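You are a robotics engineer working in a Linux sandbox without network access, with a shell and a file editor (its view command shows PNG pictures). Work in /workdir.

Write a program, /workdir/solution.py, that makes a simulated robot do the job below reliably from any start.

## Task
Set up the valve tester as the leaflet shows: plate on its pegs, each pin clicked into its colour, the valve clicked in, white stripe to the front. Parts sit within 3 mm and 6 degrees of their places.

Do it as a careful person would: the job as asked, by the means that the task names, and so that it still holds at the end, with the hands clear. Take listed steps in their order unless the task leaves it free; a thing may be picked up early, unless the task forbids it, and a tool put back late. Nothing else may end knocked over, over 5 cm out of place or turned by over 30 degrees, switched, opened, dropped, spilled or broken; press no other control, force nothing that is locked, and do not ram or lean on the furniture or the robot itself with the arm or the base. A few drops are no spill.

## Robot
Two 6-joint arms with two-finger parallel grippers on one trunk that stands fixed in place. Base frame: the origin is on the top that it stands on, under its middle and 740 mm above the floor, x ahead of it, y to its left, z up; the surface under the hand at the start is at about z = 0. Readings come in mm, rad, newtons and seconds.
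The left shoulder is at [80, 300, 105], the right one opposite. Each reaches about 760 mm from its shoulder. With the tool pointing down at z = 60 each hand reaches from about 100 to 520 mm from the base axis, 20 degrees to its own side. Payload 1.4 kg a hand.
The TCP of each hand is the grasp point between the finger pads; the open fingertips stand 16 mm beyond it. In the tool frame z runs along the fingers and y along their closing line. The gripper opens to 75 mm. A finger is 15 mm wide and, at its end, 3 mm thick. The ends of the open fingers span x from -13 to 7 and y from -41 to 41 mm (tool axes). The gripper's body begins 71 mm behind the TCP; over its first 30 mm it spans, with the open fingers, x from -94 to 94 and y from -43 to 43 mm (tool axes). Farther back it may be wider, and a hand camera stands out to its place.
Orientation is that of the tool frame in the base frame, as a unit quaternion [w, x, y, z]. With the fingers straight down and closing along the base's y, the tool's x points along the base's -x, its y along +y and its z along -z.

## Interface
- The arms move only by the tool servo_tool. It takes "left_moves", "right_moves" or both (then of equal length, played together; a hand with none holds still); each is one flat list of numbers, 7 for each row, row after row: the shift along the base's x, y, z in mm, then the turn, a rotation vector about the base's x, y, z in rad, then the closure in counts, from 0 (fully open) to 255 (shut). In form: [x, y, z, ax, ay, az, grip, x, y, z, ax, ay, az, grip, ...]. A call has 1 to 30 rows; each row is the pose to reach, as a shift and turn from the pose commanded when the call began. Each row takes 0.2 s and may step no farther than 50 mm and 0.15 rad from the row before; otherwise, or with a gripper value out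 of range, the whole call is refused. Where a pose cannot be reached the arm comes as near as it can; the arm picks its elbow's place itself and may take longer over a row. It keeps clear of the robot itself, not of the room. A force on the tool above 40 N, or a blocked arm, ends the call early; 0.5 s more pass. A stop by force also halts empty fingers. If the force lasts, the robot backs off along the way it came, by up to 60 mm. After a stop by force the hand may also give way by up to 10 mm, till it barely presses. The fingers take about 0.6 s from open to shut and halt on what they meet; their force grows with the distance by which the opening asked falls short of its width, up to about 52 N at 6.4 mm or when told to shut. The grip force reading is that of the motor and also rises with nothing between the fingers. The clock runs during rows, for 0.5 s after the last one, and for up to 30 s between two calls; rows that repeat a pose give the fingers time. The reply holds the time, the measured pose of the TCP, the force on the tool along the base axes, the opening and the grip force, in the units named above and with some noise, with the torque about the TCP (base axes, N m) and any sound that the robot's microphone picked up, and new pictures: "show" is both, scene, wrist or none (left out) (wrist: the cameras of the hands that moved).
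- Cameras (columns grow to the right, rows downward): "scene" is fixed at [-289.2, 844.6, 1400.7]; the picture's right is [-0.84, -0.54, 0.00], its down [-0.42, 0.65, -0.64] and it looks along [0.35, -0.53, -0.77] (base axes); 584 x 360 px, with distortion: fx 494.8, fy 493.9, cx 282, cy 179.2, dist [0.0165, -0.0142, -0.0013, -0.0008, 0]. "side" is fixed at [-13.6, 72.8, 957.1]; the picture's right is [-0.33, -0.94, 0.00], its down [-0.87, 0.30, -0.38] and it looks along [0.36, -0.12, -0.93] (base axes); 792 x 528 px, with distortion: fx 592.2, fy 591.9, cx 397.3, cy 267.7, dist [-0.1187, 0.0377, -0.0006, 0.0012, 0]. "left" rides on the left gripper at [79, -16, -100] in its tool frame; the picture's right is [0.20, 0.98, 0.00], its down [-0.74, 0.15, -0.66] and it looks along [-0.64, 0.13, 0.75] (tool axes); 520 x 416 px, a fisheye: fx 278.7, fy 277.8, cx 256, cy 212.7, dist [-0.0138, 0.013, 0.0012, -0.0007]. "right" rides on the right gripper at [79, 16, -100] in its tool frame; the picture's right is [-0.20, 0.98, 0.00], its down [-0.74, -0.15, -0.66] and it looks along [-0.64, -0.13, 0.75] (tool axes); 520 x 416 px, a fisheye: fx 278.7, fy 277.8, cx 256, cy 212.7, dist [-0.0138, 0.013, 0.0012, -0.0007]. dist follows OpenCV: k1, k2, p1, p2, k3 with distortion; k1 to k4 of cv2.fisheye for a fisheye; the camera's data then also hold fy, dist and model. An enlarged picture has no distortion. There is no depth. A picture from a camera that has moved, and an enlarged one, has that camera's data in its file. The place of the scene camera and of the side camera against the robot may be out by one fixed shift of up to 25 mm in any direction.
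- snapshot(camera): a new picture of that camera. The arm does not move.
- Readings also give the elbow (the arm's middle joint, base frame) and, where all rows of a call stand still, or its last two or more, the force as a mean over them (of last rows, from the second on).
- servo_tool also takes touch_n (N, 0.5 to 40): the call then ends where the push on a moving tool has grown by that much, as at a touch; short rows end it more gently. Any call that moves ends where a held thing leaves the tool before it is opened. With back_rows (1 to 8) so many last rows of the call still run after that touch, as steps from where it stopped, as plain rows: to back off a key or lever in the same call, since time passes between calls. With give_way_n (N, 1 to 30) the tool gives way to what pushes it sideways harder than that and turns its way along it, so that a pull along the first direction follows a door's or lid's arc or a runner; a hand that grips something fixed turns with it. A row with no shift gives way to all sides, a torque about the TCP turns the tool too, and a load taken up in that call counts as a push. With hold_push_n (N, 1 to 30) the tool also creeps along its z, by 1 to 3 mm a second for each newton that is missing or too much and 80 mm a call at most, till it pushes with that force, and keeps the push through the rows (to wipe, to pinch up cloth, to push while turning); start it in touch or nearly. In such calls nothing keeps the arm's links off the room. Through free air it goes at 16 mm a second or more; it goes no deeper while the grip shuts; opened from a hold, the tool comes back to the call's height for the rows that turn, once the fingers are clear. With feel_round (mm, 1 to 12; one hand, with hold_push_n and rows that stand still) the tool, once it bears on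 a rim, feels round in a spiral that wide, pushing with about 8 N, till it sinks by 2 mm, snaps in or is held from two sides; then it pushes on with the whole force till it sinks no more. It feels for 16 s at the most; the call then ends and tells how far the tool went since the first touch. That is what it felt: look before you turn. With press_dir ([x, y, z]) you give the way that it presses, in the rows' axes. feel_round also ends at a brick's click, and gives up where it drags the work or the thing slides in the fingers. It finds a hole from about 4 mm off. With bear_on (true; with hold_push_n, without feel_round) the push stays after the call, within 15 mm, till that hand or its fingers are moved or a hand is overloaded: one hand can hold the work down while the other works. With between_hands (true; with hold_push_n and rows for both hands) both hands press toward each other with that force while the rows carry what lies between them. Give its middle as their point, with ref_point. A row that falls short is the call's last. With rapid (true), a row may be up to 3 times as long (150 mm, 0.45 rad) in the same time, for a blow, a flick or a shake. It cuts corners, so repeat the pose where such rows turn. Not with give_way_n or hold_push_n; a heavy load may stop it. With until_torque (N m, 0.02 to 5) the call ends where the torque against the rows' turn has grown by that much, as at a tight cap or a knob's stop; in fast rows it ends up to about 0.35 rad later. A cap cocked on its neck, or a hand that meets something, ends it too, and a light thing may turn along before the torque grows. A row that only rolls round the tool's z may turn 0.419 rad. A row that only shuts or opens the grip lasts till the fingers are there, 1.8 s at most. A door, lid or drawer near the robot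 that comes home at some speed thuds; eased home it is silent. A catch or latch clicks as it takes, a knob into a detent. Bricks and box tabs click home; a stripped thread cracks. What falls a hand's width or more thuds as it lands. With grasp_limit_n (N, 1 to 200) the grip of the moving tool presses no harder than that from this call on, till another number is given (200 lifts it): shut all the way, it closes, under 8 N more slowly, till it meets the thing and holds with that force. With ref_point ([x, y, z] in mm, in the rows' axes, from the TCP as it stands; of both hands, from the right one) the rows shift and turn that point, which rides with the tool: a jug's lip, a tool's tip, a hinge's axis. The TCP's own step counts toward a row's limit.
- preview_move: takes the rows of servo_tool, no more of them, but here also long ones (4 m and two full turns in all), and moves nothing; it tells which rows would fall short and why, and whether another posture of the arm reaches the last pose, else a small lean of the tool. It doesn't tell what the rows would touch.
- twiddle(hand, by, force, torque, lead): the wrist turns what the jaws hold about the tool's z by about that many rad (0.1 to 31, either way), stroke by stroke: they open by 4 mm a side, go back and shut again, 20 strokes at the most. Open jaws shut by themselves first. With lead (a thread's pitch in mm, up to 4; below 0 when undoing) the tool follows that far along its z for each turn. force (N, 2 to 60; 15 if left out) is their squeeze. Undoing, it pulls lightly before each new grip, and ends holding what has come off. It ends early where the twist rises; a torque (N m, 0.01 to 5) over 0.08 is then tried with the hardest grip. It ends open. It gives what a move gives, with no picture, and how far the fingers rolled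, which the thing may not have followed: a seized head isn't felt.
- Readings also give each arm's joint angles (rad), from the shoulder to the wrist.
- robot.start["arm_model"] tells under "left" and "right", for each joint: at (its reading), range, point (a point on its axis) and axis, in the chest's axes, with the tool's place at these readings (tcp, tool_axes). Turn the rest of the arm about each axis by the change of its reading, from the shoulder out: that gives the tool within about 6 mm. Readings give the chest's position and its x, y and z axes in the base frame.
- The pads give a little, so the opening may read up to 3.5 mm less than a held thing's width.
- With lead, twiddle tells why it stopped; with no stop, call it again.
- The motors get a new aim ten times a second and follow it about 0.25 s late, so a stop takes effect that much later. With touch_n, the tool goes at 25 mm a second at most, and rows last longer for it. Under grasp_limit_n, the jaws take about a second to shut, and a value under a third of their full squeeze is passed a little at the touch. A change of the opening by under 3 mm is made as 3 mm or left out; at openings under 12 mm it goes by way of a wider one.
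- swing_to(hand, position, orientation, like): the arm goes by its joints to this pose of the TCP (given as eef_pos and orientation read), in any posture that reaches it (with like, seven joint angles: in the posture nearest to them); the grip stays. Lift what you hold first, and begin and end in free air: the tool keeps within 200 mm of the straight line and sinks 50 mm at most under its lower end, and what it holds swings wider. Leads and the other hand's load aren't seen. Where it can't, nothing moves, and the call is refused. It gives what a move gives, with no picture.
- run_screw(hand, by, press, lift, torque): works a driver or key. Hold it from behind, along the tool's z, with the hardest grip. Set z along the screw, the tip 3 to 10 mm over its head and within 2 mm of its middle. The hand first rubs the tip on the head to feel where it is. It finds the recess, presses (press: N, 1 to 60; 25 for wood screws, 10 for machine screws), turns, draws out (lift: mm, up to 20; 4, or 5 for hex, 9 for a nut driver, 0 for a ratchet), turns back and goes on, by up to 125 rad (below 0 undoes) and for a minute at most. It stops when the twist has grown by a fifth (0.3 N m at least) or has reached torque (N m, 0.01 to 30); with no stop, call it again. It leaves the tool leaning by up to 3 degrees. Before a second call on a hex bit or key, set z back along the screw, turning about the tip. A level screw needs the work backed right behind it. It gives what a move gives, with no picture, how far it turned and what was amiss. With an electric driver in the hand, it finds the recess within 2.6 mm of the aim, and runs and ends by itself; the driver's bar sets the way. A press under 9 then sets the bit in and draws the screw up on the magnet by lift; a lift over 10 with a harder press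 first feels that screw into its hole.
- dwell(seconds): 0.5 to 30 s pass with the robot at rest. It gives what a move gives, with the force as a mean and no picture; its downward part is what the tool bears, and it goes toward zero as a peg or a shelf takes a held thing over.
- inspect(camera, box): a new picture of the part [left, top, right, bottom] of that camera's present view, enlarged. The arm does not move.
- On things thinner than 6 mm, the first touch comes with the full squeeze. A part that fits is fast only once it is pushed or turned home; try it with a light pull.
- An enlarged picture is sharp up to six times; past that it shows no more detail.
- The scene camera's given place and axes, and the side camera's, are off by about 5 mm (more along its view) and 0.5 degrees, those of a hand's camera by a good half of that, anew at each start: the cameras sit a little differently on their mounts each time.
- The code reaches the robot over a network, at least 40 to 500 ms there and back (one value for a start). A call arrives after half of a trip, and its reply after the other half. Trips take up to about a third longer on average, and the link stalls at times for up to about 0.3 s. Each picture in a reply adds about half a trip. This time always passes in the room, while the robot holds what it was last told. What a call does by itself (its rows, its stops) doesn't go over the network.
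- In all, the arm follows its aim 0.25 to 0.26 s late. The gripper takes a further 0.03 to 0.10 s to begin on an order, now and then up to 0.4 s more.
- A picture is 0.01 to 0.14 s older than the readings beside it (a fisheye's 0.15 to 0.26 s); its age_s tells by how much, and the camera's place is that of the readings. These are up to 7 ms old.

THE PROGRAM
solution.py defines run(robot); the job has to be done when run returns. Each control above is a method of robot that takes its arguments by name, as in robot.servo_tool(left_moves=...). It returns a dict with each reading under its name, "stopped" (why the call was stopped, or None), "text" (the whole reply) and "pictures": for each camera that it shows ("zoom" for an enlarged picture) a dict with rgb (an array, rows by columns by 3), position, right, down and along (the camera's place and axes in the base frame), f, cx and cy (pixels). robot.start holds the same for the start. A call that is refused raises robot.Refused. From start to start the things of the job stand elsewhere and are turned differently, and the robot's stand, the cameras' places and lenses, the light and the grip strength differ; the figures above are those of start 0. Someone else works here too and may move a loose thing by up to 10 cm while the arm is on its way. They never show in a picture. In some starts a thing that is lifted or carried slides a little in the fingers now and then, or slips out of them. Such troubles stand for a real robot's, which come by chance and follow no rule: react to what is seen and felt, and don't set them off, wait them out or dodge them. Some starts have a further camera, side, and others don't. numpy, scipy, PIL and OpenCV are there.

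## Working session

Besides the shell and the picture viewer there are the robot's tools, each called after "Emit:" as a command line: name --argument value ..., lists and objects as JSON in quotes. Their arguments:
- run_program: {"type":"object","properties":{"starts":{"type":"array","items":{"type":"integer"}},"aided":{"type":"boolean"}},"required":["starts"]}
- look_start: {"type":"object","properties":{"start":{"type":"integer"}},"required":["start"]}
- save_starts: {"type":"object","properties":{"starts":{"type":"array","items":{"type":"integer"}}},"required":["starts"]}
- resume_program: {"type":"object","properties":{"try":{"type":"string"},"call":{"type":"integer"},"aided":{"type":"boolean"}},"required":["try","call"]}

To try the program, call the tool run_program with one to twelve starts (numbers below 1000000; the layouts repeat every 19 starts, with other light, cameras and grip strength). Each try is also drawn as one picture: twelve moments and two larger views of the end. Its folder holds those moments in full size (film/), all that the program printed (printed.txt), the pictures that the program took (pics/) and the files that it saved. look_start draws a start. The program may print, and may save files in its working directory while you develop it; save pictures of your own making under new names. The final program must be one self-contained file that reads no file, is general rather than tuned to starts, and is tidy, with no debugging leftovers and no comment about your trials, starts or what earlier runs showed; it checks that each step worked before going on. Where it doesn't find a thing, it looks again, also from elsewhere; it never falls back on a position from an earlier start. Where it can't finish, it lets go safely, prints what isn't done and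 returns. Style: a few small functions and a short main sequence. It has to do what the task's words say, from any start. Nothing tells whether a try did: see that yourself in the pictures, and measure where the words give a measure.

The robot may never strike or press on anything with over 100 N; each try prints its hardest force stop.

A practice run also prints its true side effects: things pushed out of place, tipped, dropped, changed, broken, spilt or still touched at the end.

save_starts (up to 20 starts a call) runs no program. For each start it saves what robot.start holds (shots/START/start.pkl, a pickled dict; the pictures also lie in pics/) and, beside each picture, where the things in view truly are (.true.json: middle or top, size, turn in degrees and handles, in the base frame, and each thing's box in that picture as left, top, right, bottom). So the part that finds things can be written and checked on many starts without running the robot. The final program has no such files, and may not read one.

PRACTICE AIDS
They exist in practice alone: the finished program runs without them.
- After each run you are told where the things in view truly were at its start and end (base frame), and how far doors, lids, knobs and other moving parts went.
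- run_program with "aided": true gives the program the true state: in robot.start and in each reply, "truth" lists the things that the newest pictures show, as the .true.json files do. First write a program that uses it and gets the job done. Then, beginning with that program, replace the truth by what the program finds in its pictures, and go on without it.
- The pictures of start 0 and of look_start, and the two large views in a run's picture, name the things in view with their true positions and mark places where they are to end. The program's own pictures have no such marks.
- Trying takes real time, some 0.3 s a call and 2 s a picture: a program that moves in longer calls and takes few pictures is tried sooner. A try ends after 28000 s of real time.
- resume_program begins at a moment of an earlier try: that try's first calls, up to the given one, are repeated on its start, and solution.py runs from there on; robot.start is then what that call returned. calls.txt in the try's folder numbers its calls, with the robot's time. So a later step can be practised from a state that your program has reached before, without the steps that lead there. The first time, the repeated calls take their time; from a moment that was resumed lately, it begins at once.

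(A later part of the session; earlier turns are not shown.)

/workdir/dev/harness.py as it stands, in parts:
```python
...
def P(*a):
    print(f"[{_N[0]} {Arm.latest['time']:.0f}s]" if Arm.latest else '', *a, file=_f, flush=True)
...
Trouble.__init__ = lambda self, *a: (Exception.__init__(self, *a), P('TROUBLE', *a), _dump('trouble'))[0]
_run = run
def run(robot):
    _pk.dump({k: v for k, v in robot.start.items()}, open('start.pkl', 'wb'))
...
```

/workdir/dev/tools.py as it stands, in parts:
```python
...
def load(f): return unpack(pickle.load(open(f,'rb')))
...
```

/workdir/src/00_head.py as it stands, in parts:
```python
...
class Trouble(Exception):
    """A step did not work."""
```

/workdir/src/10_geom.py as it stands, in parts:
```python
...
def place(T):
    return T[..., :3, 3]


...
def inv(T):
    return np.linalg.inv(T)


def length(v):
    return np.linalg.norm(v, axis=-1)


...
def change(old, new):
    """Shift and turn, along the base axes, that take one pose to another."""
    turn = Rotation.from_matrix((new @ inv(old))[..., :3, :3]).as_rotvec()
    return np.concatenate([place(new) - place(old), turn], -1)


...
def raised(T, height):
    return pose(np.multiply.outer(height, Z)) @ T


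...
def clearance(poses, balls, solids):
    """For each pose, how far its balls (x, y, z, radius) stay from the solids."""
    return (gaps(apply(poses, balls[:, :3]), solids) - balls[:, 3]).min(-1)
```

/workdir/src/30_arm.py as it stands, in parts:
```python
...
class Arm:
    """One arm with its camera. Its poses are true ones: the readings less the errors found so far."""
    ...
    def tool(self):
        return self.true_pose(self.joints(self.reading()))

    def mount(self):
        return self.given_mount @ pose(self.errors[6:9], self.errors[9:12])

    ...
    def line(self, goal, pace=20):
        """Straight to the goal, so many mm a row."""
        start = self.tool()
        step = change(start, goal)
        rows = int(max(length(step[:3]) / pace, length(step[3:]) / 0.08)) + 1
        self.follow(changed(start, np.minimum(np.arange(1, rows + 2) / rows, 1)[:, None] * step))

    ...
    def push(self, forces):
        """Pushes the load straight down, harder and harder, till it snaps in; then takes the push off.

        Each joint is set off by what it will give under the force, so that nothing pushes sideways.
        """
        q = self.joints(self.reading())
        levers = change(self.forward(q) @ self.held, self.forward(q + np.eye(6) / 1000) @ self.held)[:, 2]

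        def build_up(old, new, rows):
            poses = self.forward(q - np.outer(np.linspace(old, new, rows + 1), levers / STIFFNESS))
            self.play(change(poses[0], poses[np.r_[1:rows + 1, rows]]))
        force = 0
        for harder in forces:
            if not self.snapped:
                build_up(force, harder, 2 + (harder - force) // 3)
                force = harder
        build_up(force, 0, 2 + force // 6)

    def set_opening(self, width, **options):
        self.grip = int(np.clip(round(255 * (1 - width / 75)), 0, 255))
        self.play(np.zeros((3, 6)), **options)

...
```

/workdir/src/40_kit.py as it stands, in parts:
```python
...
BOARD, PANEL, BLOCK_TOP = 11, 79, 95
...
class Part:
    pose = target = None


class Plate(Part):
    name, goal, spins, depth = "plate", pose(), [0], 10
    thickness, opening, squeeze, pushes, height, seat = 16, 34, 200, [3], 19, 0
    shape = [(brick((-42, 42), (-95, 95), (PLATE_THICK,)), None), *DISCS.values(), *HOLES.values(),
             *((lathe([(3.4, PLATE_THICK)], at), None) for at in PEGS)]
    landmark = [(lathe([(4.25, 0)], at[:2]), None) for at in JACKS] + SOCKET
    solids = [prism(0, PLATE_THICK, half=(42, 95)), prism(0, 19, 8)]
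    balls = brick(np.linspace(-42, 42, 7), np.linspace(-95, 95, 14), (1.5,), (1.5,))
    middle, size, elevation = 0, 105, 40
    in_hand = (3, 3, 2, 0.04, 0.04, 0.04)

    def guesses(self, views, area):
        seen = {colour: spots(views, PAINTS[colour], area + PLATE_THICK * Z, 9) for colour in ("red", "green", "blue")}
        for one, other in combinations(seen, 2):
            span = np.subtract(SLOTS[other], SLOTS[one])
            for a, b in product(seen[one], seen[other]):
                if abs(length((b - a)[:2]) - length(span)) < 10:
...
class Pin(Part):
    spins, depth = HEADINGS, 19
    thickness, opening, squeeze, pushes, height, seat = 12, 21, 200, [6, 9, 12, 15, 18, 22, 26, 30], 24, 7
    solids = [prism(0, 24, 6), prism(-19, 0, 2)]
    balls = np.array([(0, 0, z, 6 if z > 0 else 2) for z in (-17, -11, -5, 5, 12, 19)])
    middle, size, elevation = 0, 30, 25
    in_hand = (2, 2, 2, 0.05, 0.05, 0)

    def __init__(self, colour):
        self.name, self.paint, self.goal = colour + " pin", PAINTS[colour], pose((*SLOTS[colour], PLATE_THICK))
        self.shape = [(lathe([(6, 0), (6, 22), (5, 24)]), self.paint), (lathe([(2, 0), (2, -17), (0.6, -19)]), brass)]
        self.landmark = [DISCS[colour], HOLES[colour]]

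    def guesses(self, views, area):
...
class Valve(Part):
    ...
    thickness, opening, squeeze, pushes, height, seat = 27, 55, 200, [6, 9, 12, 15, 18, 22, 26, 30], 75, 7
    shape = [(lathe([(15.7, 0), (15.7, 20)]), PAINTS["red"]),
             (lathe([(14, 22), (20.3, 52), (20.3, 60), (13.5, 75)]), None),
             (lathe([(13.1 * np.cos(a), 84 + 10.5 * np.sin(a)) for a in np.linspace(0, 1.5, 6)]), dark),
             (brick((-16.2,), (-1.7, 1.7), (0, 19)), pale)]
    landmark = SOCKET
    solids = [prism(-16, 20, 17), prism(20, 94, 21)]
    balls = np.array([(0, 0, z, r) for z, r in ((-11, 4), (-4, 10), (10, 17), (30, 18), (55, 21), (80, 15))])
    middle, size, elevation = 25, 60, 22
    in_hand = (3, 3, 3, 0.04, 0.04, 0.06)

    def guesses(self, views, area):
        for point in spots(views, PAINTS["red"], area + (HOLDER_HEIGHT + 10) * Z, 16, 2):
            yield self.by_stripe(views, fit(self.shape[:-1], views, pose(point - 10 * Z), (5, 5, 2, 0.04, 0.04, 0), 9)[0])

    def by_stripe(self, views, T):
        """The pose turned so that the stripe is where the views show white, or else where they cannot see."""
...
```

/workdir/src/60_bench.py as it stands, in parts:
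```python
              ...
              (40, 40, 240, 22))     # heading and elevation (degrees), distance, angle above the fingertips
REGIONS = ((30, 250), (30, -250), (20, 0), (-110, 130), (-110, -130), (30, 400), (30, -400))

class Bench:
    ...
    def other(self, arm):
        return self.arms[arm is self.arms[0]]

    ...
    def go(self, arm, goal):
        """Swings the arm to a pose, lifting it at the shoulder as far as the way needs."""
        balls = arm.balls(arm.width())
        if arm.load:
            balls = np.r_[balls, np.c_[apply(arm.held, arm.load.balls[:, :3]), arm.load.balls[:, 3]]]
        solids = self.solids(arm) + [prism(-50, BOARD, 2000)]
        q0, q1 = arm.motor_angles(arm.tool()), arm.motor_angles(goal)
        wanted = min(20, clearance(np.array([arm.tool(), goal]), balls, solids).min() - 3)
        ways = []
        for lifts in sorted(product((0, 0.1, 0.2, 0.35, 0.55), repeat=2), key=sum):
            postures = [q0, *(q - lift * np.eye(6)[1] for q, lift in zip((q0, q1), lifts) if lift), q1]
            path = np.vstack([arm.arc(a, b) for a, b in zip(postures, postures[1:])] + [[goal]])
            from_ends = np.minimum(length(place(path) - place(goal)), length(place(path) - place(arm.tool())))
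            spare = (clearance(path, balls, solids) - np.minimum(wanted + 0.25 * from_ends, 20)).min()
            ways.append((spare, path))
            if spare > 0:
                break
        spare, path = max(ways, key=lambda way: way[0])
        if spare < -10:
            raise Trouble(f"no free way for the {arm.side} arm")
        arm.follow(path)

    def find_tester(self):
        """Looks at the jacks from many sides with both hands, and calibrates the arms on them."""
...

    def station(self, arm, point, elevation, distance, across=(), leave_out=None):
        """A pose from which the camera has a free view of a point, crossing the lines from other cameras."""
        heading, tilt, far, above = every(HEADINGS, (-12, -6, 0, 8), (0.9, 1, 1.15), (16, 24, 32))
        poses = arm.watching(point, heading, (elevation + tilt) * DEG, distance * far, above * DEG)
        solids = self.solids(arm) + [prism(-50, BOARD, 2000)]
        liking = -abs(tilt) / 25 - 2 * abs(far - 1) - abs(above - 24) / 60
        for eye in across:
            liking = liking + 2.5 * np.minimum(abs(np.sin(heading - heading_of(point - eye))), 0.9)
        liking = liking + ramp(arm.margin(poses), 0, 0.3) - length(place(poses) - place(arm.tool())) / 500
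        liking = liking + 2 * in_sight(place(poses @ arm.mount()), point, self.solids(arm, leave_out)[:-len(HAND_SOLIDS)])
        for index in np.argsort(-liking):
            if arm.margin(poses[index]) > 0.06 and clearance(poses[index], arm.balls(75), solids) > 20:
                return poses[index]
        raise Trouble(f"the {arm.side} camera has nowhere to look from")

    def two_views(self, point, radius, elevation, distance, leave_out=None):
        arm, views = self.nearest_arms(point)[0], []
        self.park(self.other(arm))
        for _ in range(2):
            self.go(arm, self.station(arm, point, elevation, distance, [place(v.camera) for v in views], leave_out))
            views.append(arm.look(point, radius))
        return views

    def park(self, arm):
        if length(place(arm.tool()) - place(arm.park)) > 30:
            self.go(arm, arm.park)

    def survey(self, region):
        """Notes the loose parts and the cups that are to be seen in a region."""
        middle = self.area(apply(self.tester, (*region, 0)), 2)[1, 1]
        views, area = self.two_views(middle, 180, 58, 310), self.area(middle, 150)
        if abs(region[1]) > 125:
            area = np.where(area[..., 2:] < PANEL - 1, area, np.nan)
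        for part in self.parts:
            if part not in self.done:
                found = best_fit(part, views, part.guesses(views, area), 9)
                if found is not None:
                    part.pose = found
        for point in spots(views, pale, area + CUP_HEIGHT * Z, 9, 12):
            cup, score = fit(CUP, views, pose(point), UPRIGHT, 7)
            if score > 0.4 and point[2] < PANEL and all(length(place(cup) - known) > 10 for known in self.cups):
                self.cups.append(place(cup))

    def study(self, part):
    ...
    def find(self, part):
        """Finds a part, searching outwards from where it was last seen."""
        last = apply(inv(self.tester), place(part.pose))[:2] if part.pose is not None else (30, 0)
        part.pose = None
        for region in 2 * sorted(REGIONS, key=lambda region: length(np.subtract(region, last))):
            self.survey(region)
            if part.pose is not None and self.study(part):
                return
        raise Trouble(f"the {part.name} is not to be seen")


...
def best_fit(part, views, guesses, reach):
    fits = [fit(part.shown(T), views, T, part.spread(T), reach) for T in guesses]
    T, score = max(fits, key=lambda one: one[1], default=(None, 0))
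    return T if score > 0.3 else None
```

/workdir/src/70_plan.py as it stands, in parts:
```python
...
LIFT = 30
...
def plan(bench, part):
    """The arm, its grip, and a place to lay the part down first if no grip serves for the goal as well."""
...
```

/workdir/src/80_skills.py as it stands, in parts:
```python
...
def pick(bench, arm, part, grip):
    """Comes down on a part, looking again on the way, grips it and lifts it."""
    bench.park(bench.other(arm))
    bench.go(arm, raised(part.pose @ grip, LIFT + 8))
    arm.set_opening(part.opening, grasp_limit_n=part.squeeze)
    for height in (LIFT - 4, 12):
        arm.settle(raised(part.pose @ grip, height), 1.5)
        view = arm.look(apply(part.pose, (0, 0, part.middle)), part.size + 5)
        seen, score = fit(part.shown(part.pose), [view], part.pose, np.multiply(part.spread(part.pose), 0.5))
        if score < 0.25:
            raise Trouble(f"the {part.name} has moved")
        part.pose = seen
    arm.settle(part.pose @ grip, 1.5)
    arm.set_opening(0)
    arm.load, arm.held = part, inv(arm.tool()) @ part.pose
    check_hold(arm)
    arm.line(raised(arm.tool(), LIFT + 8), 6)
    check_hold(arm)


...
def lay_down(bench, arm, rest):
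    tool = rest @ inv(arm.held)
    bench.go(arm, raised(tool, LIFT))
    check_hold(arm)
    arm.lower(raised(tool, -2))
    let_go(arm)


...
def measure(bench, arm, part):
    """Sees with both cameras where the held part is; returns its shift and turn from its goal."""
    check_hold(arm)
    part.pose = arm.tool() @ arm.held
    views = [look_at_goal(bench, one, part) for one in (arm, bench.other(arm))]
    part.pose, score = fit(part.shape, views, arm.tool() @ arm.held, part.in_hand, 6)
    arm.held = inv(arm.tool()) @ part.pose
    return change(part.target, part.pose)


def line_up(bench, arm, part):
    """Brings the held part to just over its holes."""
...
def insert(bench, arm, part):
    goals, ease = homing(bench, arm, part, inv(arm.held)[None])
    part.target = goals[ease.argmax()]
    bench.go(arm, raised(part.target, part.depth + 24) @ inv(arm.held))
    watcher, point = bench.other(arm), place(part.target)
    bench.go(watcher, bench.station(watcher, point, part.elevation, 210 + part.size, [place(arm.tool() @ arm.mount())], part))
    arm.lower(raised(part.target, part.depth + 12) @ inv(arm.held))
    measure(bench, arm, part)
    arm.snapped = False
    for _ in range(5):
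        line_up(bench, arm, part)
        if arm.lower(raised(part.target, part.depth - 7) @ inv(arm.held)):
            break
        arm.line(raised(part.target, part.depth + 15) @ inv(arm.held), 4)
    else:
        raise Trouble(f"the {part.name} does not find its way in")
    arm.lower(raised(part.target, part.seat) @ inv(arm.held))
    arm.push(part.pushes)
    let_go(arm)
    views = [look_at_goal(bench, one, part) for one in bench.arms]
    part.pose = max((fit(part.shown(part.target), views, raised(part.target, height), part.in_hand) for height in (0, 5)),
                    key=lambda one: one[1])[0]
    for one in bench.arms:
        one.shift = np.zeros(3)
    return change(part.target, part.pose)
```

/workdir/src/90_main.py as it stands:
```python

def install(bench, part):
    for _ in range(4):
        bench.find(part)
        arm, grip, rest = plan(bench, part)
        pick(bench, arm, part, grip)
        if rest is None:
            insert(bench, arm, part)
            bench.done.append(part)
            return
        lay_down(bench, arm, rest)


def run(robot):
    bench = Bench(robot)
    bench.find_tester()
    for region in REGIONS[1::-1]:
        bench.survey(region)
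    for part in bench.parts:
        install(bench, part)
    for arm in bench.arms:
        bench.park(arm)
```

View /workdir/tmp/a.png

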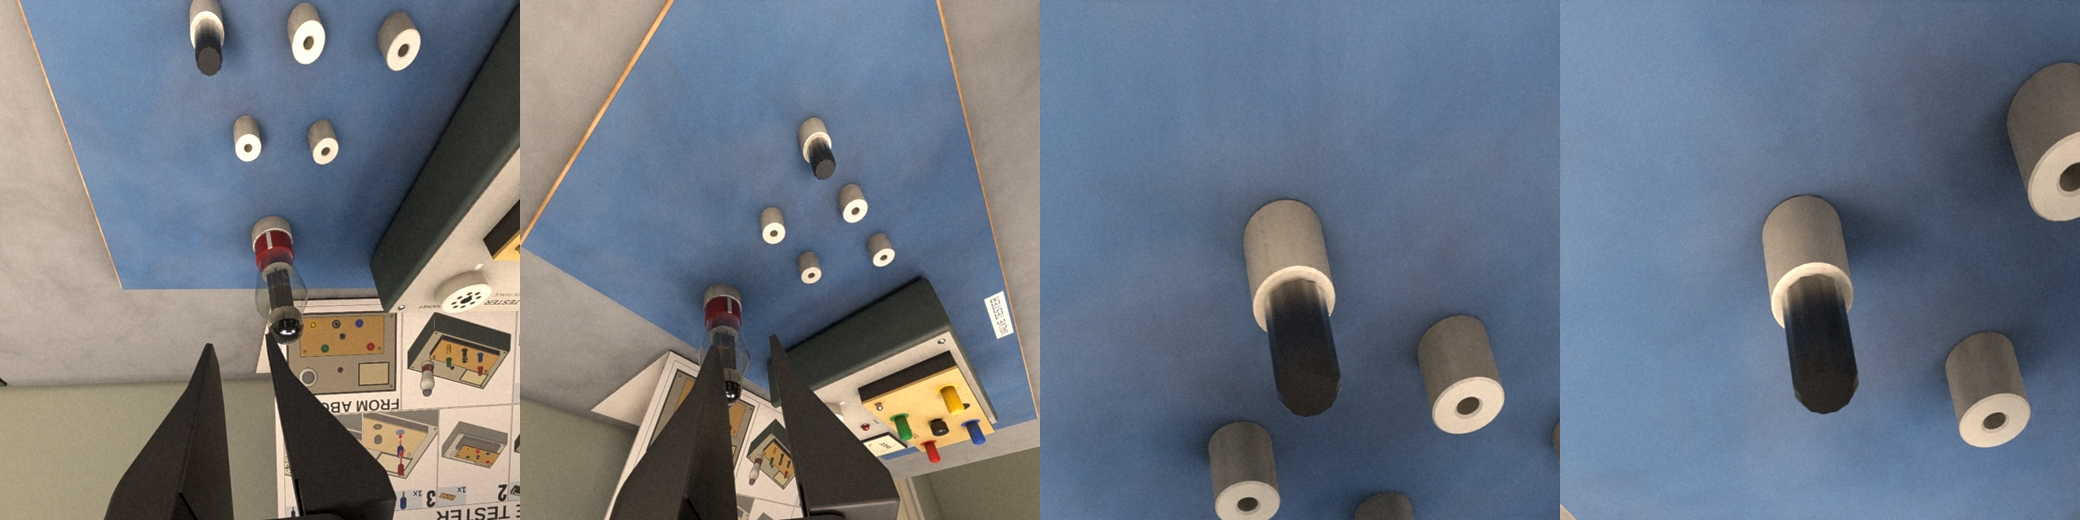

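```bash
cd /workdir; python3 - <<'EOF'
p='src/60_bench.py'; s=open(p).read()
s=s.replace("""            spare = (clearance(path, balls, solids) - np.minimum(wanted + 0.25 * from_ends, 20)).min()
            ways.append((spare, path))
            if spare > 0:
                break
        spare, path = max(ways, key=lambda way: way[0])
        if spare < -10:
""","""            room = clearance(path, balls, solids)
            ways.append(((room - np.minimum(wanted + 0.25 * from_ends, 20)).min(), room.min(), path))
            if ways[-1][0] > 0:
                break
        _, room, path = max(ways, key=lambda way: way[0])
        if room < min(wanted, 0) - 3:
""")
s=s.replace("""    def station(self, arm, point, elevation, distance, across=(), leave_out=None):
        \"\"\"A pose from which the camera has a free view of a point, crossing the lines from other cameras.\"\"\"""","""    def watch(self, arm, point, elevation, distance, across=(), leave_out=None):
        \"\"\"Takes the camera to where it has a free view of a point, crossing the lines from other cameras.\"\"\"""")
s=s.replace("""                return poses[index]
""","""                self.go(arm, poses[index])
                return arm.set_opening(75) if arm.grip else None
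""")
s=s.replace("self.go(arm, self.station(arm, point, elevation, distance, [place(v.camera) for v in views], leave_out))","self.watch(arm, point, elevation, distance, [place(v.camera) for v in views], leave_out)")
s=s.replace("""        part.pose = None
        for region""","""        part.pose = None
        for region""")
s=s.replace("REGIONS = ((30, 250), (30, -250),","REGIONS = ((30, 250), (10, -240),")
s=s.replace("""                if found is not None:
                    part.pose = found
""","""                if found is not None:
                    part.pose = found
                    if isinstance(part, Pin) and found[2, 2] > 0.7 and found[2, 3] < PANEL:
                        self.note_cup(place(found))
""")
s=s.replace("""            if score > 0.4 and point[2] < PANEL and all(length(place(cup) - known) > 10 for known in self.cups):
                self.cups.append(place(cup))
""","""            if score > 0.4 and point[2] < PANEL:
                self.note_cup(place(cup))

    def note_cup(self, point):
        self.cups = [cup for cup in self.cups if length(cup - point) > 14] + [point]
""")
s=s.replace("return T if score > 0.3 else None","return T if score > part.least else None")
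open(p,'w').write(s)
p='src/40_kit.py'; s=open(p).read()
s=s.replace("middle, size, elevation = 0, 105, 40","middle, size, elevation, least = 0, 105, 40, 0.45")
s=s.replace("middle, size, elevation = 0, 30, 25","middle, size, elevation, least = 0, 30, 25, 0.25")
s=s.replace("middle, size, elevation = 25, 60, 22","middle, size, elevation, least = 25, 60, 22, 0.35")
s=s.replace("[6, 9, 12, 15, 18, 22, 26, 30]","range(12, 45, 5)")
s=s.replace("pose = target = None","pose = target = origin = None")
open(p,'w').write(s)
p='src/30_arm.py'; s=open(p).read()
s=s.replace("            if not self.snapped:\n","            if not self.snapped and Arm.latest[self.side + \"_ft_force\"][2] < 29:\n")
open(p,'w').write(s)
p='src/80_skills.py'; s=open(p).read()
s=s.replace("""    watcher, point = bench.other(arm), place(part.target)
    bench.go(watcher, bench.station(watcher, point, part.elevation, 210 + part.size, [place(arm.tool() @ arm.mount())], part))
""","""    bench.watch(bench.other(arm), place(part.target), part.elevation, 210 + part.size, [place(arm.tool() @ arm.mount())], part)
""")
s=s.replace("arm.load, arm.held = part, inv(arm.tool()) @ part.pose\n","arm.load, arm.held, part.origin = part, inv(arm.tool()) @ part.pose, part.pose\n")
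s=s.replace("""    return change(part.target, part.pose)


""","""    return change(part.target, part.pose)


""")
s=s.replace("""        one.shift = np.zeros(3)
    return change(part.target, part.pose)
""","""        one.shift = np.zeros(3)
    if not arm.snapped and part.pushes[-1] > 10:
        raise Trouble(f"the {part.name} has not clicked in")
    return change(part.target, part.pose)
""")
open(p,'w').write(s)
open('src/90_main.py','w').write('''def clear_hands(bench):
    """Puts back what a hand holds, and draws both hands away."""
    for arm in sorted(bench.arms, key=lambda arm: arm.load is not None):
        arm.shift = np.zeros(3)
        if arm.load:
            arm.line(raised(arm.tool(), LIFT), 6)
            lay_down(bench, arm, arm.load.origin)
        bench.park(arm)


def install(bench, part):
    """Gets a part into its place, beginning anew where a step does not work."""
    for _ in range(6):
        try:
            bench.find(part)
            arm, grip, rest = plan(bench, part)
            pick(bench, arm, part, grip)
            if rest is None:
                return insert(bench, arm, part)
            lay_down(bench, arm, rest)
        except Trouble as trouble:
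            print(f"Trying again: {trouble}.")
            clear_hands(bench)
    raise Trouble(f"the {part.name} will not go into its place")


def run(robot):
    bench = Bench(robot)
    try:
        bench.find_tester()
        bench.survey(REGIONS[1])
        for part in bench.parts:
            install(bench, part)
            bench.done.append(part)
    except Trouble as trouble:
        print(f"Stopped: {trouble}. Not in place:", ", ".join(p.name for p in bench.parts if p not in bench.done))
    clear_hands(bench)
''')
p='dev/harness.py'; s=open(p).read()
s=s.replace("_run = run\n","""_install = install
def install(b, p):
    global range
    n = [0]; _find = b.find
    def find(part):
        n[0] += 1
        if n[0] > 4: raise KeyError
        return _find(part)
    b.find = find
    try: return _install(b, p)
    except KeyError:
        P('GAVE UP', p.name)
        if p.name == 'plate': raise Trouble('plate')
    finally: del b.find
_run = run
""")
open(p,'w').write(s)
EOF
cat > dev/sum.py <<'EOF'
import sys,glob,re
for d in sorted(glob.glob('/workdir/runs/'+sys.argv[1]+'*'),key=lambda s:int(s.split('start')[-1])):
    n=int(d.split('start')[-1]); s=f'{n}(L{n%19}):'
    try: L=open(d+'/out.txt').read().split('\n')
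    except FileNotFoundError: print(s,'none'); continue
    for l in L:
        c=re.match(r'\s*\[(\d+)',l); c=c.group(1) if c else ''
        if '=====' in l: s+=' |'+l.split('===== ')[1][:3]
        elif '-- lay_down' in l: s+=' lay'
        elif 'TROUBLE' in l: s+=f' !{c}:'+l.split('TROUBLE ')[1].replace('the ','')[:42]
        elif 'GAVE UP' in l or 'CRASH' in l: s+=' '+l.split('] ')[1][:7]
        elif 'heard' in l and 'snap' not in l: s+=f' <{c}:'+l.split("'heard': ")[1][:-1]+'>'
        elif 'inserted' in l: s+=' ok'
        elif 'blocked at' in l and float(l.split()[-1].strip('[]') or l.split()[-2])>4.5: s+=' b'
        elif 'end;' in l: s+=' '+l.replace('end; pictures','pics')
    print(s)
EOF
./mk.sh dev/harness.py
```

```text
1156 solution.py
```

Emit:
run_program --starts '[95,96,97,98,99,101,102,104,105,106]'

```text
start 95: the program ran to its end; ended at 1095 s after 547 calls; force stops 0; side effects: none; picture: runs/015_start95/film.png
truly, at the start (base frame, mm): punched test plate middle [353.0, 255.0, 21.0], turned -70.0 degrees; red pin middle [283.0, -239.0, 17.0], turned 102.0 degrees; blue pin middle [342.0, -280.0, 34.0], turned -90.0 degrees; black pin middle [292.0, -305.0, 34.0], turned -90.0 degrees; green pin middle [278.0, -204.0, 17.0], turned 35.0 degrees; yellow pin middle [342.0, -230.0, 34.0], turned -90.0 degrees; red based valve middle [422.0, -250.0, 67.0], turned -65.0 degrees; card valve tester middle [362.0, -25.0, 58.0], turned -90.0 degrees; blue job board middle [357.0, -25.0, 16.0], turned -90.0 degrees; valve tester leaflet middle [619.0, 1.0, 133.0], turned -92.0 degrees
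truly, at the end (base frame, mm): punched test plate middle [325.0, -25.0, 105.0], turned -90.0 degrees; red pin middle [265.0, -242.0, 17.0], turned -120.0 degrees; blue pin middle [298.0, 14.0, 101.0], turned -60.0 degrees; black pin middle [298.0, -38.0, 101.0], turned 32.0 degrees; green pin middle [350.0, -64.0, 101.0], turned -87.0 degrees; yellow pin middle [298.0, -90.0, 101.0], turned -90.0 degrees; red based valve middle [412.0, -103.0, 135.0], turned -90.0 degrees; card valve tester middle [362.0, -25.0, 58.0], turned -90.0 degrees; blue job board middle [357.0, -25.0, 16.0], turned -90.0 degrees
Trying again: no free way for the right arm.
Trying again: no free way for the right arm.
Trying again: no free way for the right arm.

start 96: the program ran to its end; ended at 641 s after 457 calls; force stops 0; side effects: vtester plate is still touched; picture: runs/015_start96/film.png
truly, at the start (base frame, mm): punched test plate middle [346.0, 301.0, 21.0], turned 148.0 degrees; red pin middle [292.0, -205.0, 34.0], turned -90.0 degrees; blue pin middle [325.0, -223.0, 17.0], turned 4.0 degrees; black pin middle [292.0, -255.0, 34.0], turned -90.0 degrees; green pin middle [283.0, -134.0, 17.0], turned -2.0 degrees; yellow pin middle [321.0, -179.0, 17.0], turned -95.0 degrees; red based valve middle [422.0, -200.0, 67.0], turned -65.0 degrees; card valve tester middle [362.0, 25.0, 58.0], turned -90.0 degrees; blue job board middle [357.0, 25.0, 16.0], turned -90.0 degrees; valve tester leaflet middle [627.0, 41.0, 133.0], turned -90.0 degrees
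truly, at the end (base frame, mm): punched test plate middle [310.0, 257.0, 76.0], turned -173.0 degrees; red pin middle [292.0, -205.0, 34.0], turned -90.0 degrees; blue pin middle [327.0, -224.0, 17.0], turned -43.0 degrees; black pin middle [292.0, -255.0, 34.0], turned -90.0 degrees; green pin middle [285.0, -135.0, 17.0], turned -29.0 degrees; yellow pin middle [320.0, -179.0, 17.0], turned 134.0 degrees; red based valve middle [422.0, -200.0, 67.0], turned -65.0 degrees; card valve tester middle [362.0, 25.0, 58.0], turned -90.0 degrees; blue job board middle [357.0, 25.0, 16.0], turned -90.0 degrees; valve tester leaflet middle [627.0, 41.0, 133.0], turned -90.0 degrees
Trying again: the plate has moved.
Trying again: the plate does not find its way in.
Trying again: the plate does not find its way in.

start 97: the program ran to its end; ended at 782 s after 327 calls; force stops 0; side effects: none; picture: runs/015_start97/film.png
truly, at the start (base frame, mm): punched test plate middle [357.0, 187.0, 21.0], turned -86.0 degrees; red pin middle [292.0, -305.0, 34.0], turned -90.0 degrees; blue pin middle [353.0, -341.0, 17.0], turned 115.0 degrees; black pin middle [277.0, -334.0, 17.0], turned -56.0 degrees; green pin middle [282.0, -277.0, 17.0], turned 27.0 degrees; yellow pin middle [342.0, -280.0, 34.0], turned -90.0 degrees; red based valve middle [421.0, -301.0, 67.0], turned -62.0 degrees; card valve tester middle [362.0, -75.0, 58.0], turned -90.0 degrees; blue job board middle [357.0, -75.0, 16.0], turned -90.0 degrees; valve tester leaflet middle [622.0, -90.0, 133.0], turned -91.0 degrees
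truly, at the end (base frame, mm): punched test plate middle [325.0, -75.0, 105.0], turned -90.0 degrees; red pin middle [350.0, -10.0, 101.0], turned 45.0 degrees; blue pin middle [353.0, -340.0, 17.0], turned 114.0 degrees; black pin middle [253.0, -298.0, 17.0], turned 124.0 degrees; green pin middle [282.0, -277.0, 17.0], turned 28.0 degrees; yellow pin middle [298.0, -140.0, 101.0], turned 31.0 degrees; red based valve middle [422.0, -300.0, 67.0], turned -62.0 degrees; card valve tester middle [362.0, -75.0, 58.0], turned -90.0 degrees; blue job board middle [357.0, -75.0, 16.0], turned -90.0 degrees; valve tester leaflet middle [622.0, -90.0, 133.0], turned -91.0 degrees
Trying again: something blocks the right hand.
Trying again: something blocks the right hand.
Trying again: something blocks the right hand.
Trying again: something blocks the right hand.
Trying again: no free way for the left arm.
Stopped: no free way for the left arm. Not in place: green pin, black pin, valve

start 98: the program ran to its end; ended at 1916 s after 1261 calls; force stops 0; side effects: none; picture: runs/015_start98/film.png
truly, at the start (base frame, mm): punched test plate middle [357.0, 287.0, 21.0], turned -86.0 degrees; red pin middle [292.0, -205.0, 34.0], turned -90.0 degrees; blue pin middle [342.0, -230.0, 34.0], turned -90.0 degrees; black pin middle [295.0, -275.0, 17.0], turned 40.0 degrees; green pin middle [292.0, -155.0, 34.0], turned -90.0 degrees; yellow pin middle [342.0, -180.0, 34.0], turned -90.0 degrees; red based valve middle [422.0, -200.0, 67.0], turned -65.0 degrees; card valve tester middle [362.0, 25.0, 58.0], turned -90.0 degrees; blue job board middle [357.0, 25.0, 16.0], turned -90.0 degrees; valve tester leaflet middle [618.0, -2.0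, 133.0], turned -91.0 degrees
truly, at the end (base frame, mm): punched test plate middle [324.0, 25.0, 105.0], turned -90.0 degrees; red pin middle [351.0, 90.0, 101.0], turned 11.0 degrees; blue pin middle [343.0, 212.0, 17.0], turned -104.0 degrees; black pin middle [288.0, -286.0, 17.0], turned -135.0 degrees; green pin middle [243.0, -162.0, 17.0], turned -135.0 degrees; yellow pin middle [299.0, -40.0, 101.0], turned 58.0 degrees; red based valve middle [413.0, -53.0, 135.0], turned -90.0 degrees; card valve tester middle [363.0, 25.0, 58.0], turned -90.0 degrees; blue job board middle [357.0, 25.0, 16.0], turned -90.0 degrees
Trying again: the left arm stopped: stopped in row 3 (left hand): the arm was blocked; the commanded pose is now the measured one.
Trying again: the blue pin does not find its way in.
Trying again: the blue pin does not find its way in.
Trying again: the blue pin has not clicked in.
Trying again: the red pin does not find its way in.
Trying again: the green pin does not find its way in.
Trying again: something blocks the right hand.
Trying again: something blocks the right hand.
Trying again: no free way for the right arm.
Trying again: no free way for the right arm.
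Trying again: no free way for the right arm.

start 99: the program ran to its end; ended at 840 s after 408 calls; force stops 0; side effects: none; picture: runs/015_start99/film.png
truly, at the start (base frame, mm): punched test plate middle [349.0, 298.0, 21.0], turned 18.0 degrees; red pin middle [292.0, -205.0, 34.0], turned -90.0 degrees; blue pin middle [342.0, -230.0, 34.0], turned -90.0 degrees; black pin middle [292.0, -255.0, 34.0], turned -90.0 degrees; green pin middle [274.0, -175.0, 17.0], turned 38.0 degrees; yellow pin middle [342.0, -180.0, 34.0], turned -90.0 degrees; red based valve middle [422.0, -200.0, 67.0], turned -65.0 degrees; card valve tester middle [362.0, 25.0, 58.0], turned -90.0 degrees; blue job board middle [357.0, 25.0, 16.0], turned -90.0 degrees; valve tester leaflet middle [612.0, 24.0, 133.0], turned -90.0 degrees
truly, at the end (base frame, mm): punched test plate middle [324.0, 25.0, 105.0], turned -90.0 degrees; red pin middle [350.0, 90.0, 101.0], turned 30.0 degrees; blue pin middle [298.0, 64.0, 101.0], turned 49.0 degrees; black pin middle [298.0, 12.0, 101.0], turned 17.0 degrees; green pin middle [350.0, -14.0, 101.0], turned -166.0 degrees; yellow pin middle [298.0, -40.0, 101.0], turned -88.0 degrees; red based valve middle [412.0, -53.0, 135.0], turned -91.0 degrees; card valve tester middle [362.0, 25.0, 58.0], turned -90.0 degrees; blue job board middle [357.0, 25.0, 16.0], turned -90.0 degrees; valve tester leaflet middle [612.0, 24.0, 133.0], turned -90.0 degrees

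start 101: the program ran to its end; ended at 1209 s after 415 calls; force stops 0; side effects: none; picture: runs/015_start101/film.png
truly, at the start (base frame, mm): punched test plate middle [357.0, 287.0, 21.0], turned -86.0 degrees; red pin middle [292.0, -205.0, 34.0], turned -90.0 degrees; blue pin middle [339.0, -251.0, 17.0], turned 6.0 degrees; black pin middle [292.0, -255.0, 34.0], turned -90.0 degrees; green pin middle [292.0, -155.0, 34.0], turned -90.0 degrees; yellow pin middle [342.0, -180.0, 34.0], turned -90.0 degrees; red based valve middle [422.0, -200.0, 67.0], turned -65.0 degrees; card valve tester middle [362.0, 25.0, 58.0], turned -90.0 degrees; blue job board middle [357.0, 25.0, 16.0], turned -90.0 degrees; valve tester leaflet middle [623.0, 28.0, 133.0], turned -91.0 degrees
truly, at the end (base frame, mm): punched test plate middle [329.0, 23.0, 111.0], turned -89.0 degrees; red pin middle [292.0, -205.0, 34.0], turned -90.0 degrees; blue pin middle [341.0, -250.0, 17.0], turned 45.0 degrees; black pin middle [292.0, -255.0, 34.0], turned -86.0 degrees; green pin middle [292.0, -155.0, 34.0], turned -90.0 degrees; yellow pin middle [342.0, -180.0, 34.0], turned -90.0 degrees; red based valve middle [412.0, -53.0, 135.0], turned -90.0 degrees; card valve tester middle [362.0, 25.0, 58.0], turned -90.0 degrees; blue job board middle [357.0, 25.0, 16.0], turned -90.0 degrees; valve tester leaflet middle [623.0, 28.0, 133.0], turned -91.0 degrees
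Trying again: the blue pin has moved.
Trying again: the blue pin has moved.
Trying again: the blue pin has moved.
Trying again: the blue pin has moved.
Trying again: no grip reaches the red pin.
Trying again: no grip reaches the red pin.
Trying again: no grip reaches the red pin.
Trying again: no grip reaches the red pin.
Trying again: no grip reaches the yellow pin.
Trying again: no grip reaches the yellow pin.
Trying again: no grip reaches the yellow pin.
Trying again: no grip reaches the yellow pin.
Trying again: no grip reaches the green pin.
Trying again: no grip reaches the green pin.
Trying again: no grip reaches the green pin.
Trying again: no grip reaches the green pin.
Trying again: no grip reaches the black pin.
Trying again: no grip reaches the black pin.
Trying again: no grip reaches the black pin.
Trying again: no grip reaches the black pin.

start 102: the program ran to its end; ended at 1036 s after 574 calls; force stops 0; side effects: none; picture: runs/015_start102/film.png
truly, at the start (base frame, mm): punched test plate middle [307.0, 287.0, 21.0], turned -86.0 degrees; red pin middle [242.0, -205.0, 34.0], turned -90.0 degrees; blue pin middle [292.0, -230.0, 34.0], turned -90.0 degrees; black pin middle [242.0, -255.0, 34.0], turned -90.0 degrees; green pin middle [242.0, -155.0, 34.0], turned -90.0 degrees; yellow pin middle [278.0, -187.0, 17.0], turned -35.0 degrees; red based valve middle [372.0, -200.0, 67.0], turned -65.0 degrees; card valve tester middle [312.0, 25.0, 58.0], turned -90.0 degrees; valve tester leaflet middle [575.0, 49.0, 133.0], turned -89.0 degrees; blue job board middle [307.0, 25.0, 16.0], turned -90.0 degrees
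truly, at the end (base frame, mm): punched test plate middle [275.0, 24.0, 105.0], turned -90.0 degrees; red pin middle [300.0, 89.0, 101.0], turned -29.0 degrees; blue pin middle [248.0, 63.0, 101.0], turned 1.0 degrees; black pin middle [248.0, 11.0, 101.0], turned -15.0 degrees; green pin middle [300.0, -15.0, 101.0], turned -119.0 degrees; yellow pin middle [279.0, -188.0, 17.0], turned 6.0 degrees; red based valve middle [362.0, -54.0, 135.0], turned -90.0 degrees; card valve tester middle [312.0, 24.0, 58.0], turned -90.0 degrees; blue job board middle [307.0, 24.0, 16.0], turned -90.0 degrees; valve tester leaflet middle [575.0, 49.0, 133.0], turned -89.0 degrees
Trying again: the plate has moved.
Trying again: the left arm stopped: stopped in row 8 (left hand): the arm was blocked; the commanded pose is now the measured one.
Trying again: something blocks the right hand.
Trying again: something blocks the right hand.
Trying again: something blocks the right hand.
Trying again: something blocks the right hand.

start 104: the program ran to its end; ended at 403 s after 222 calls; force stops 0; side effects: vtester red is still touched; picture: runs/015_start104/film.png
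truly, at the start (base frame, mm): punched test plate middle [307.0, 187.0, 21.0], turned -86.0 degrees; red pin middle [242.0, -305.0, 34.0], turned -90.0 degrees; blue pin middle [292.0, -330.0, 34.0], turned -90.0 degrees; black pin middle [242.0, -355.0, 34.0], turned -90.0 degrees; green pin middle [257.0, -241.0, 17.0], turned 69.0 degrees; yellow pin middle [292.0, -280.0, 34.0], turned -90.0 degrees; red based valve middle [372.0, -300.0, 67.0], turned -65.0 degrees; card valve tester middle [312.0, -75.0, 58.0], turned -90.0 degrees; blue job board middle [307.0, -75.0, 16.0], turned -90.0 degrees; valve tester leaflet middle [560.0, -75.0, 133.0], turned -90.0 degrees
truly, at the end (base frame, mm): punched test plate middle [274.0, -75.0, 105.0], turned -90.0 degrees; red pin middle [300.0, -8.0, 182.0], turned -30.0 degrees; blue pin middle [248.0, -36.0, 101.0], turned -44.0 degrees; black pin middle [242.0, -355.0, 34.0], turned -90.0 degrees; green pin middle [259.0, -239.0, 17.0], turned 35.0 degrees; yellow pin middle [292.0, -280.0, 34.0], turned -90.0 degrees; red based valve middle [372.0, -300.0, 67.0], turned -65.0 degrees; card valve tester middle [312.0, -75.0, 58.0], turned -90.0 degrees; blue job board middle [307.0, -75.0, 16.0], turned -90.0 degrees; valve tester leaflet middle [560.0, -75.0, 133.0], turned -90.0 degrees

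start 105: the program ran to its end; ended at 1502 s after 703 calls; force stops 0; side effects: none; picture: runs/015_start105/film.png
truly, at the start (base frame, mm): punched test plate middle [307.0, 237.0, 21.0], turned -86.0 degrees; red pin middle [257.0, -243.0, 17.0], turned 128.0 degrees; blue pin middle [276.0, -284.0, 17.0], turned -32.0 degrees; black pin middle [242.0, -305.0, 34.0], turned -90.0 degrees; green pin middle [242.0, -205.0, 34.0], turned -90.0 degrees; yellow pin middle [292.0, -230.0, 34.0], turned -90.0 degrees; red based valve middle [372.0, -250.0, 67.0], turned -65.0 degrees; card valve tester middle [312.0, -25.0, 58.0], turned -90.0 degrees; blue job board middle [307.0, -25.0, 16.0], turned -90.0 degrees; valve tester leaflet middle [563.0, -28.0, 133.0], turned -91.0 degrees
truly, at the end (base frame, mm): punched test plate middle [274.0, -25.0, 105.0], turned -90.0 degrees; red pin middle [257.0, -241.0, 17.0], turned 92.0 degrees; blue pin middle [276.0, -284.0, 17.0], turned 176.0 degrees; black pin middle [248.0, -38.0, 101.0], turned 90.0 degrees; green pin middle [300.0, -64.0, 101.0], turned -83.0 degrees; yellow pin middle [248.0, -90.0, 101.0], turned -59.0 degrees; red based valve middle [340.0, -290.0, 31.0], turned -13.0 degrees; card valve tester middle [312.0, -25.0, 58.0], turned -90.0 degrees; blue job board middle [307.0, -25.0, 16.0], turned -90.0 degrees; valve tester leaflet middle [563.0, -28.0, 133.0], turned -91.0 degrees
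Trying again: something blocks the right hand.
Trying again: something blocks the right hand.
Trying again: something blocks the right hand.
Trying again: something blocks the right hand.
Trying again: something blocks the right hand.
Trying again: no free way for the right arm.
Trying again: no free way for the right arm.
Trying again: no free way for the right arm.
Trying again: the valve has not clicked in.
Trying again: the valve is not to be seen.
Trying again: the valve is not to be seen.
Trying again: the valve is not to be seen.

start 106: the program ran to its end; ended at 1026 s after 519 calls; force stops 0; side effects: none; picture: runs/015_start106/film.png
truly, at the start (base frame, mm): punched test plate middle [357.0, 187.0, 21.0], turned -86.0 degrees; red pin middle [292.0, -305.0, 34.0], turned -90.0 degrees; blue pin middle [342.0, -330.0, 34.0], turned -90.0 degrees; black pin middle [299.0, -336.0, 17.0], turned 33.0 degrees; green pin middle [302.0, -266.0, 17.0], turned -9.0 degrees; yellow pin middle [342.0, -280.0, 34.0], turned -90.0 degrees; red based valve middle [422.0, -303.0, 67.0], turned -62.0 degrees; card valve tester middle [362.0, -75.0, 58.0], turned -90.0 degrees; blue job board middle [357.0, -75.0, 16.0], turned -90.0 degrees; valve tester leaflet middle [614.0, -49.0, 133.0], turned -90.0 degrees
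truly, at the end (base frame, mm): punched test plate middle [324.0, -75.0, 105.0], turned -90.0 degrees; red pin middle [350.0, -10.0, 101.0], turned -30.0 degrees; blue pin middle [298.0, -36.0, 101.0], turned 61.0 degrees; black pin middle [299.0, -336.0, 17.0], turned 32.0 degrees; green pin middle [302.0, -266.0, 17.0], turned -8.0 degrees; yellow pin middle [298.0, -140.0, 101.0], turned -59.0 degrees; red based valve middle [412.0, -153.0, 135.0], turned -90.0 degrees; card valve tester middle [362.0, -75.0, 58.0], turned -90.0 degrees; blue job board middle [357.0, -75.0, 16.0], turned -90.0 degrees; valve tester leaflet middle [614.0, -49.0, 133.0], turned -90.0 degrees
Trying again: the green pin has moved.
Trying again: the green pin has moved.
Trying again: something blocks the right hand.
Trying again: something blocks the right hand.
Trying again: something blocks the right hand.
Trying again: something blocks the right hand.
Trying again: something blocks the right hand.
Trying again: something blocks the right hand.
```

```bash
cd /workdir; python3 dev/sum.py 015
```

```text
95(L0): |pla ok |blu ok |red lay !204:no free way for right arm !214:no free way for right arm !224:no free way for right arm GAVE UP |yel ok |gre lay b b ok |bla ok |val ok [547 1094s] pics 169 cpu 129
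96(L1): |pla !69:plate has moved b b b b b b b !264:plate does not find its way in lay b b b b b !453:plate does not find its way in lay CRASH T [456 641s] pics 164 cpu 98
97(L2): |pla ok |blu b !168:something blocks right hand b !189:something blocks right hand b !210:something blocks right hand b !231:something blocks right hand GAVE UP |red ok |yel ok |gre !327:no free way for left arm !327:no free way for left arm !327:no free way for left arm [327 781s] pics 107 cpu 158
98(L3): |pla b b b b !252:left arm stopped: stopped in row 3 (left h lay b ok |blu b b b b b b b b b b !427:blue pin does not find its way in lay b b b b b b b b b !551:blue pin does not find its way in lay b <620:'thud, thud, thud', 'stops so far': 1> !623:blue pin has not clicked in lay GAVE UP |red b b b b b b b b b !820:red pin does not find its way in lay lay ok |yel ok |gre b b b b b b b b b b b b b b !1059:green pin does not find its way in lay b lay !1132:something blocks right hand !1158:something blocks right hand GAVE UP |bla lay !1197:no free way for right arm !1207:no free way for right arm !1217:no free way for right arm GAVE UP |val ok [1261 1916s] pics 335 cpu 245
99(L4): |pla ok |blu ok |red ok |yel ok |gre ok |bla ok |val ok [408 840s] pics 123 cpu 94
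101(L6): |pla b ok |blu !162:blue pin has moved !177:blue pin has moved !192:blue pin has moved !207:blue pin has moved GAVE UP |red !217:no grip reaches red pin !226:no grip reaches red pin !235:no grip reaches red pin !244:no grip reaches red pin GAVE UP |yel !253:no grip reaches yellow pin !262:no grip reaches yellow pin !271:no grip reaches yellow pin !280:no grip reaches yellow pin GAVE UP |gre !289:no grip reaches green pin !298:no grip reaches green pin !307:no grip reaches green pin !316:no grip reaches green pin GAVE UP |bla !325:no grip reaches black pin !334:no grip reaches black pin !343:no grip reaches black pin !352:no grip reaches black pin GAVE UP |val ok [415 1209s] pics 155 cpu 448
102(L7): |pla !69:plate has moved b b !175:left arm stopped: stopped in row 8 (left h lay ok |blu ok |red ok |yel b !348:something blocks right hand b !371:something blocks right hand b !392:something blocks right hand b !412:something blocks right hand GAVE UP |gre ok |bla b b b b ok |val ok [574 1036s] pics 171 cpu 178
104(L9): |pla b ok |blu ok |red b b b b b b b b CRASH T [221 402s] pics 73 cpu 69
105(L10): |pla ok |blu b !126:something blocks right hand b !151:something blocks right hand b !172:something blocks right hand b !194:something blocks right hand GAVE UP |red b !215:something blocks right hand !226:no free way for right arm !236:no free way for right arm !246:no free way for right arm GAVE UP |yel ok |gre b b ok |bla ok |val <504:'thud'> !506:valve has not clicked in !572:valve is not to be seen !637:valve is not to be seen !702:valve is not to be seen GAVE UP [703 1502s] pics 234 cpu 217
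106(L11): |pla ok |blu ok |red ok |yel ok |gre !266:green pin has moved !286:green pin has moved !312:something blocks right hand !340:something blocks right hand GAVE UP |bla b !373:something blocks right hand b !402:something blocks right hand b !433:something blocks right hand b !464:something blocks right hand GAVE UP |val ok [519 1026s] pics 159 cpu 158
```

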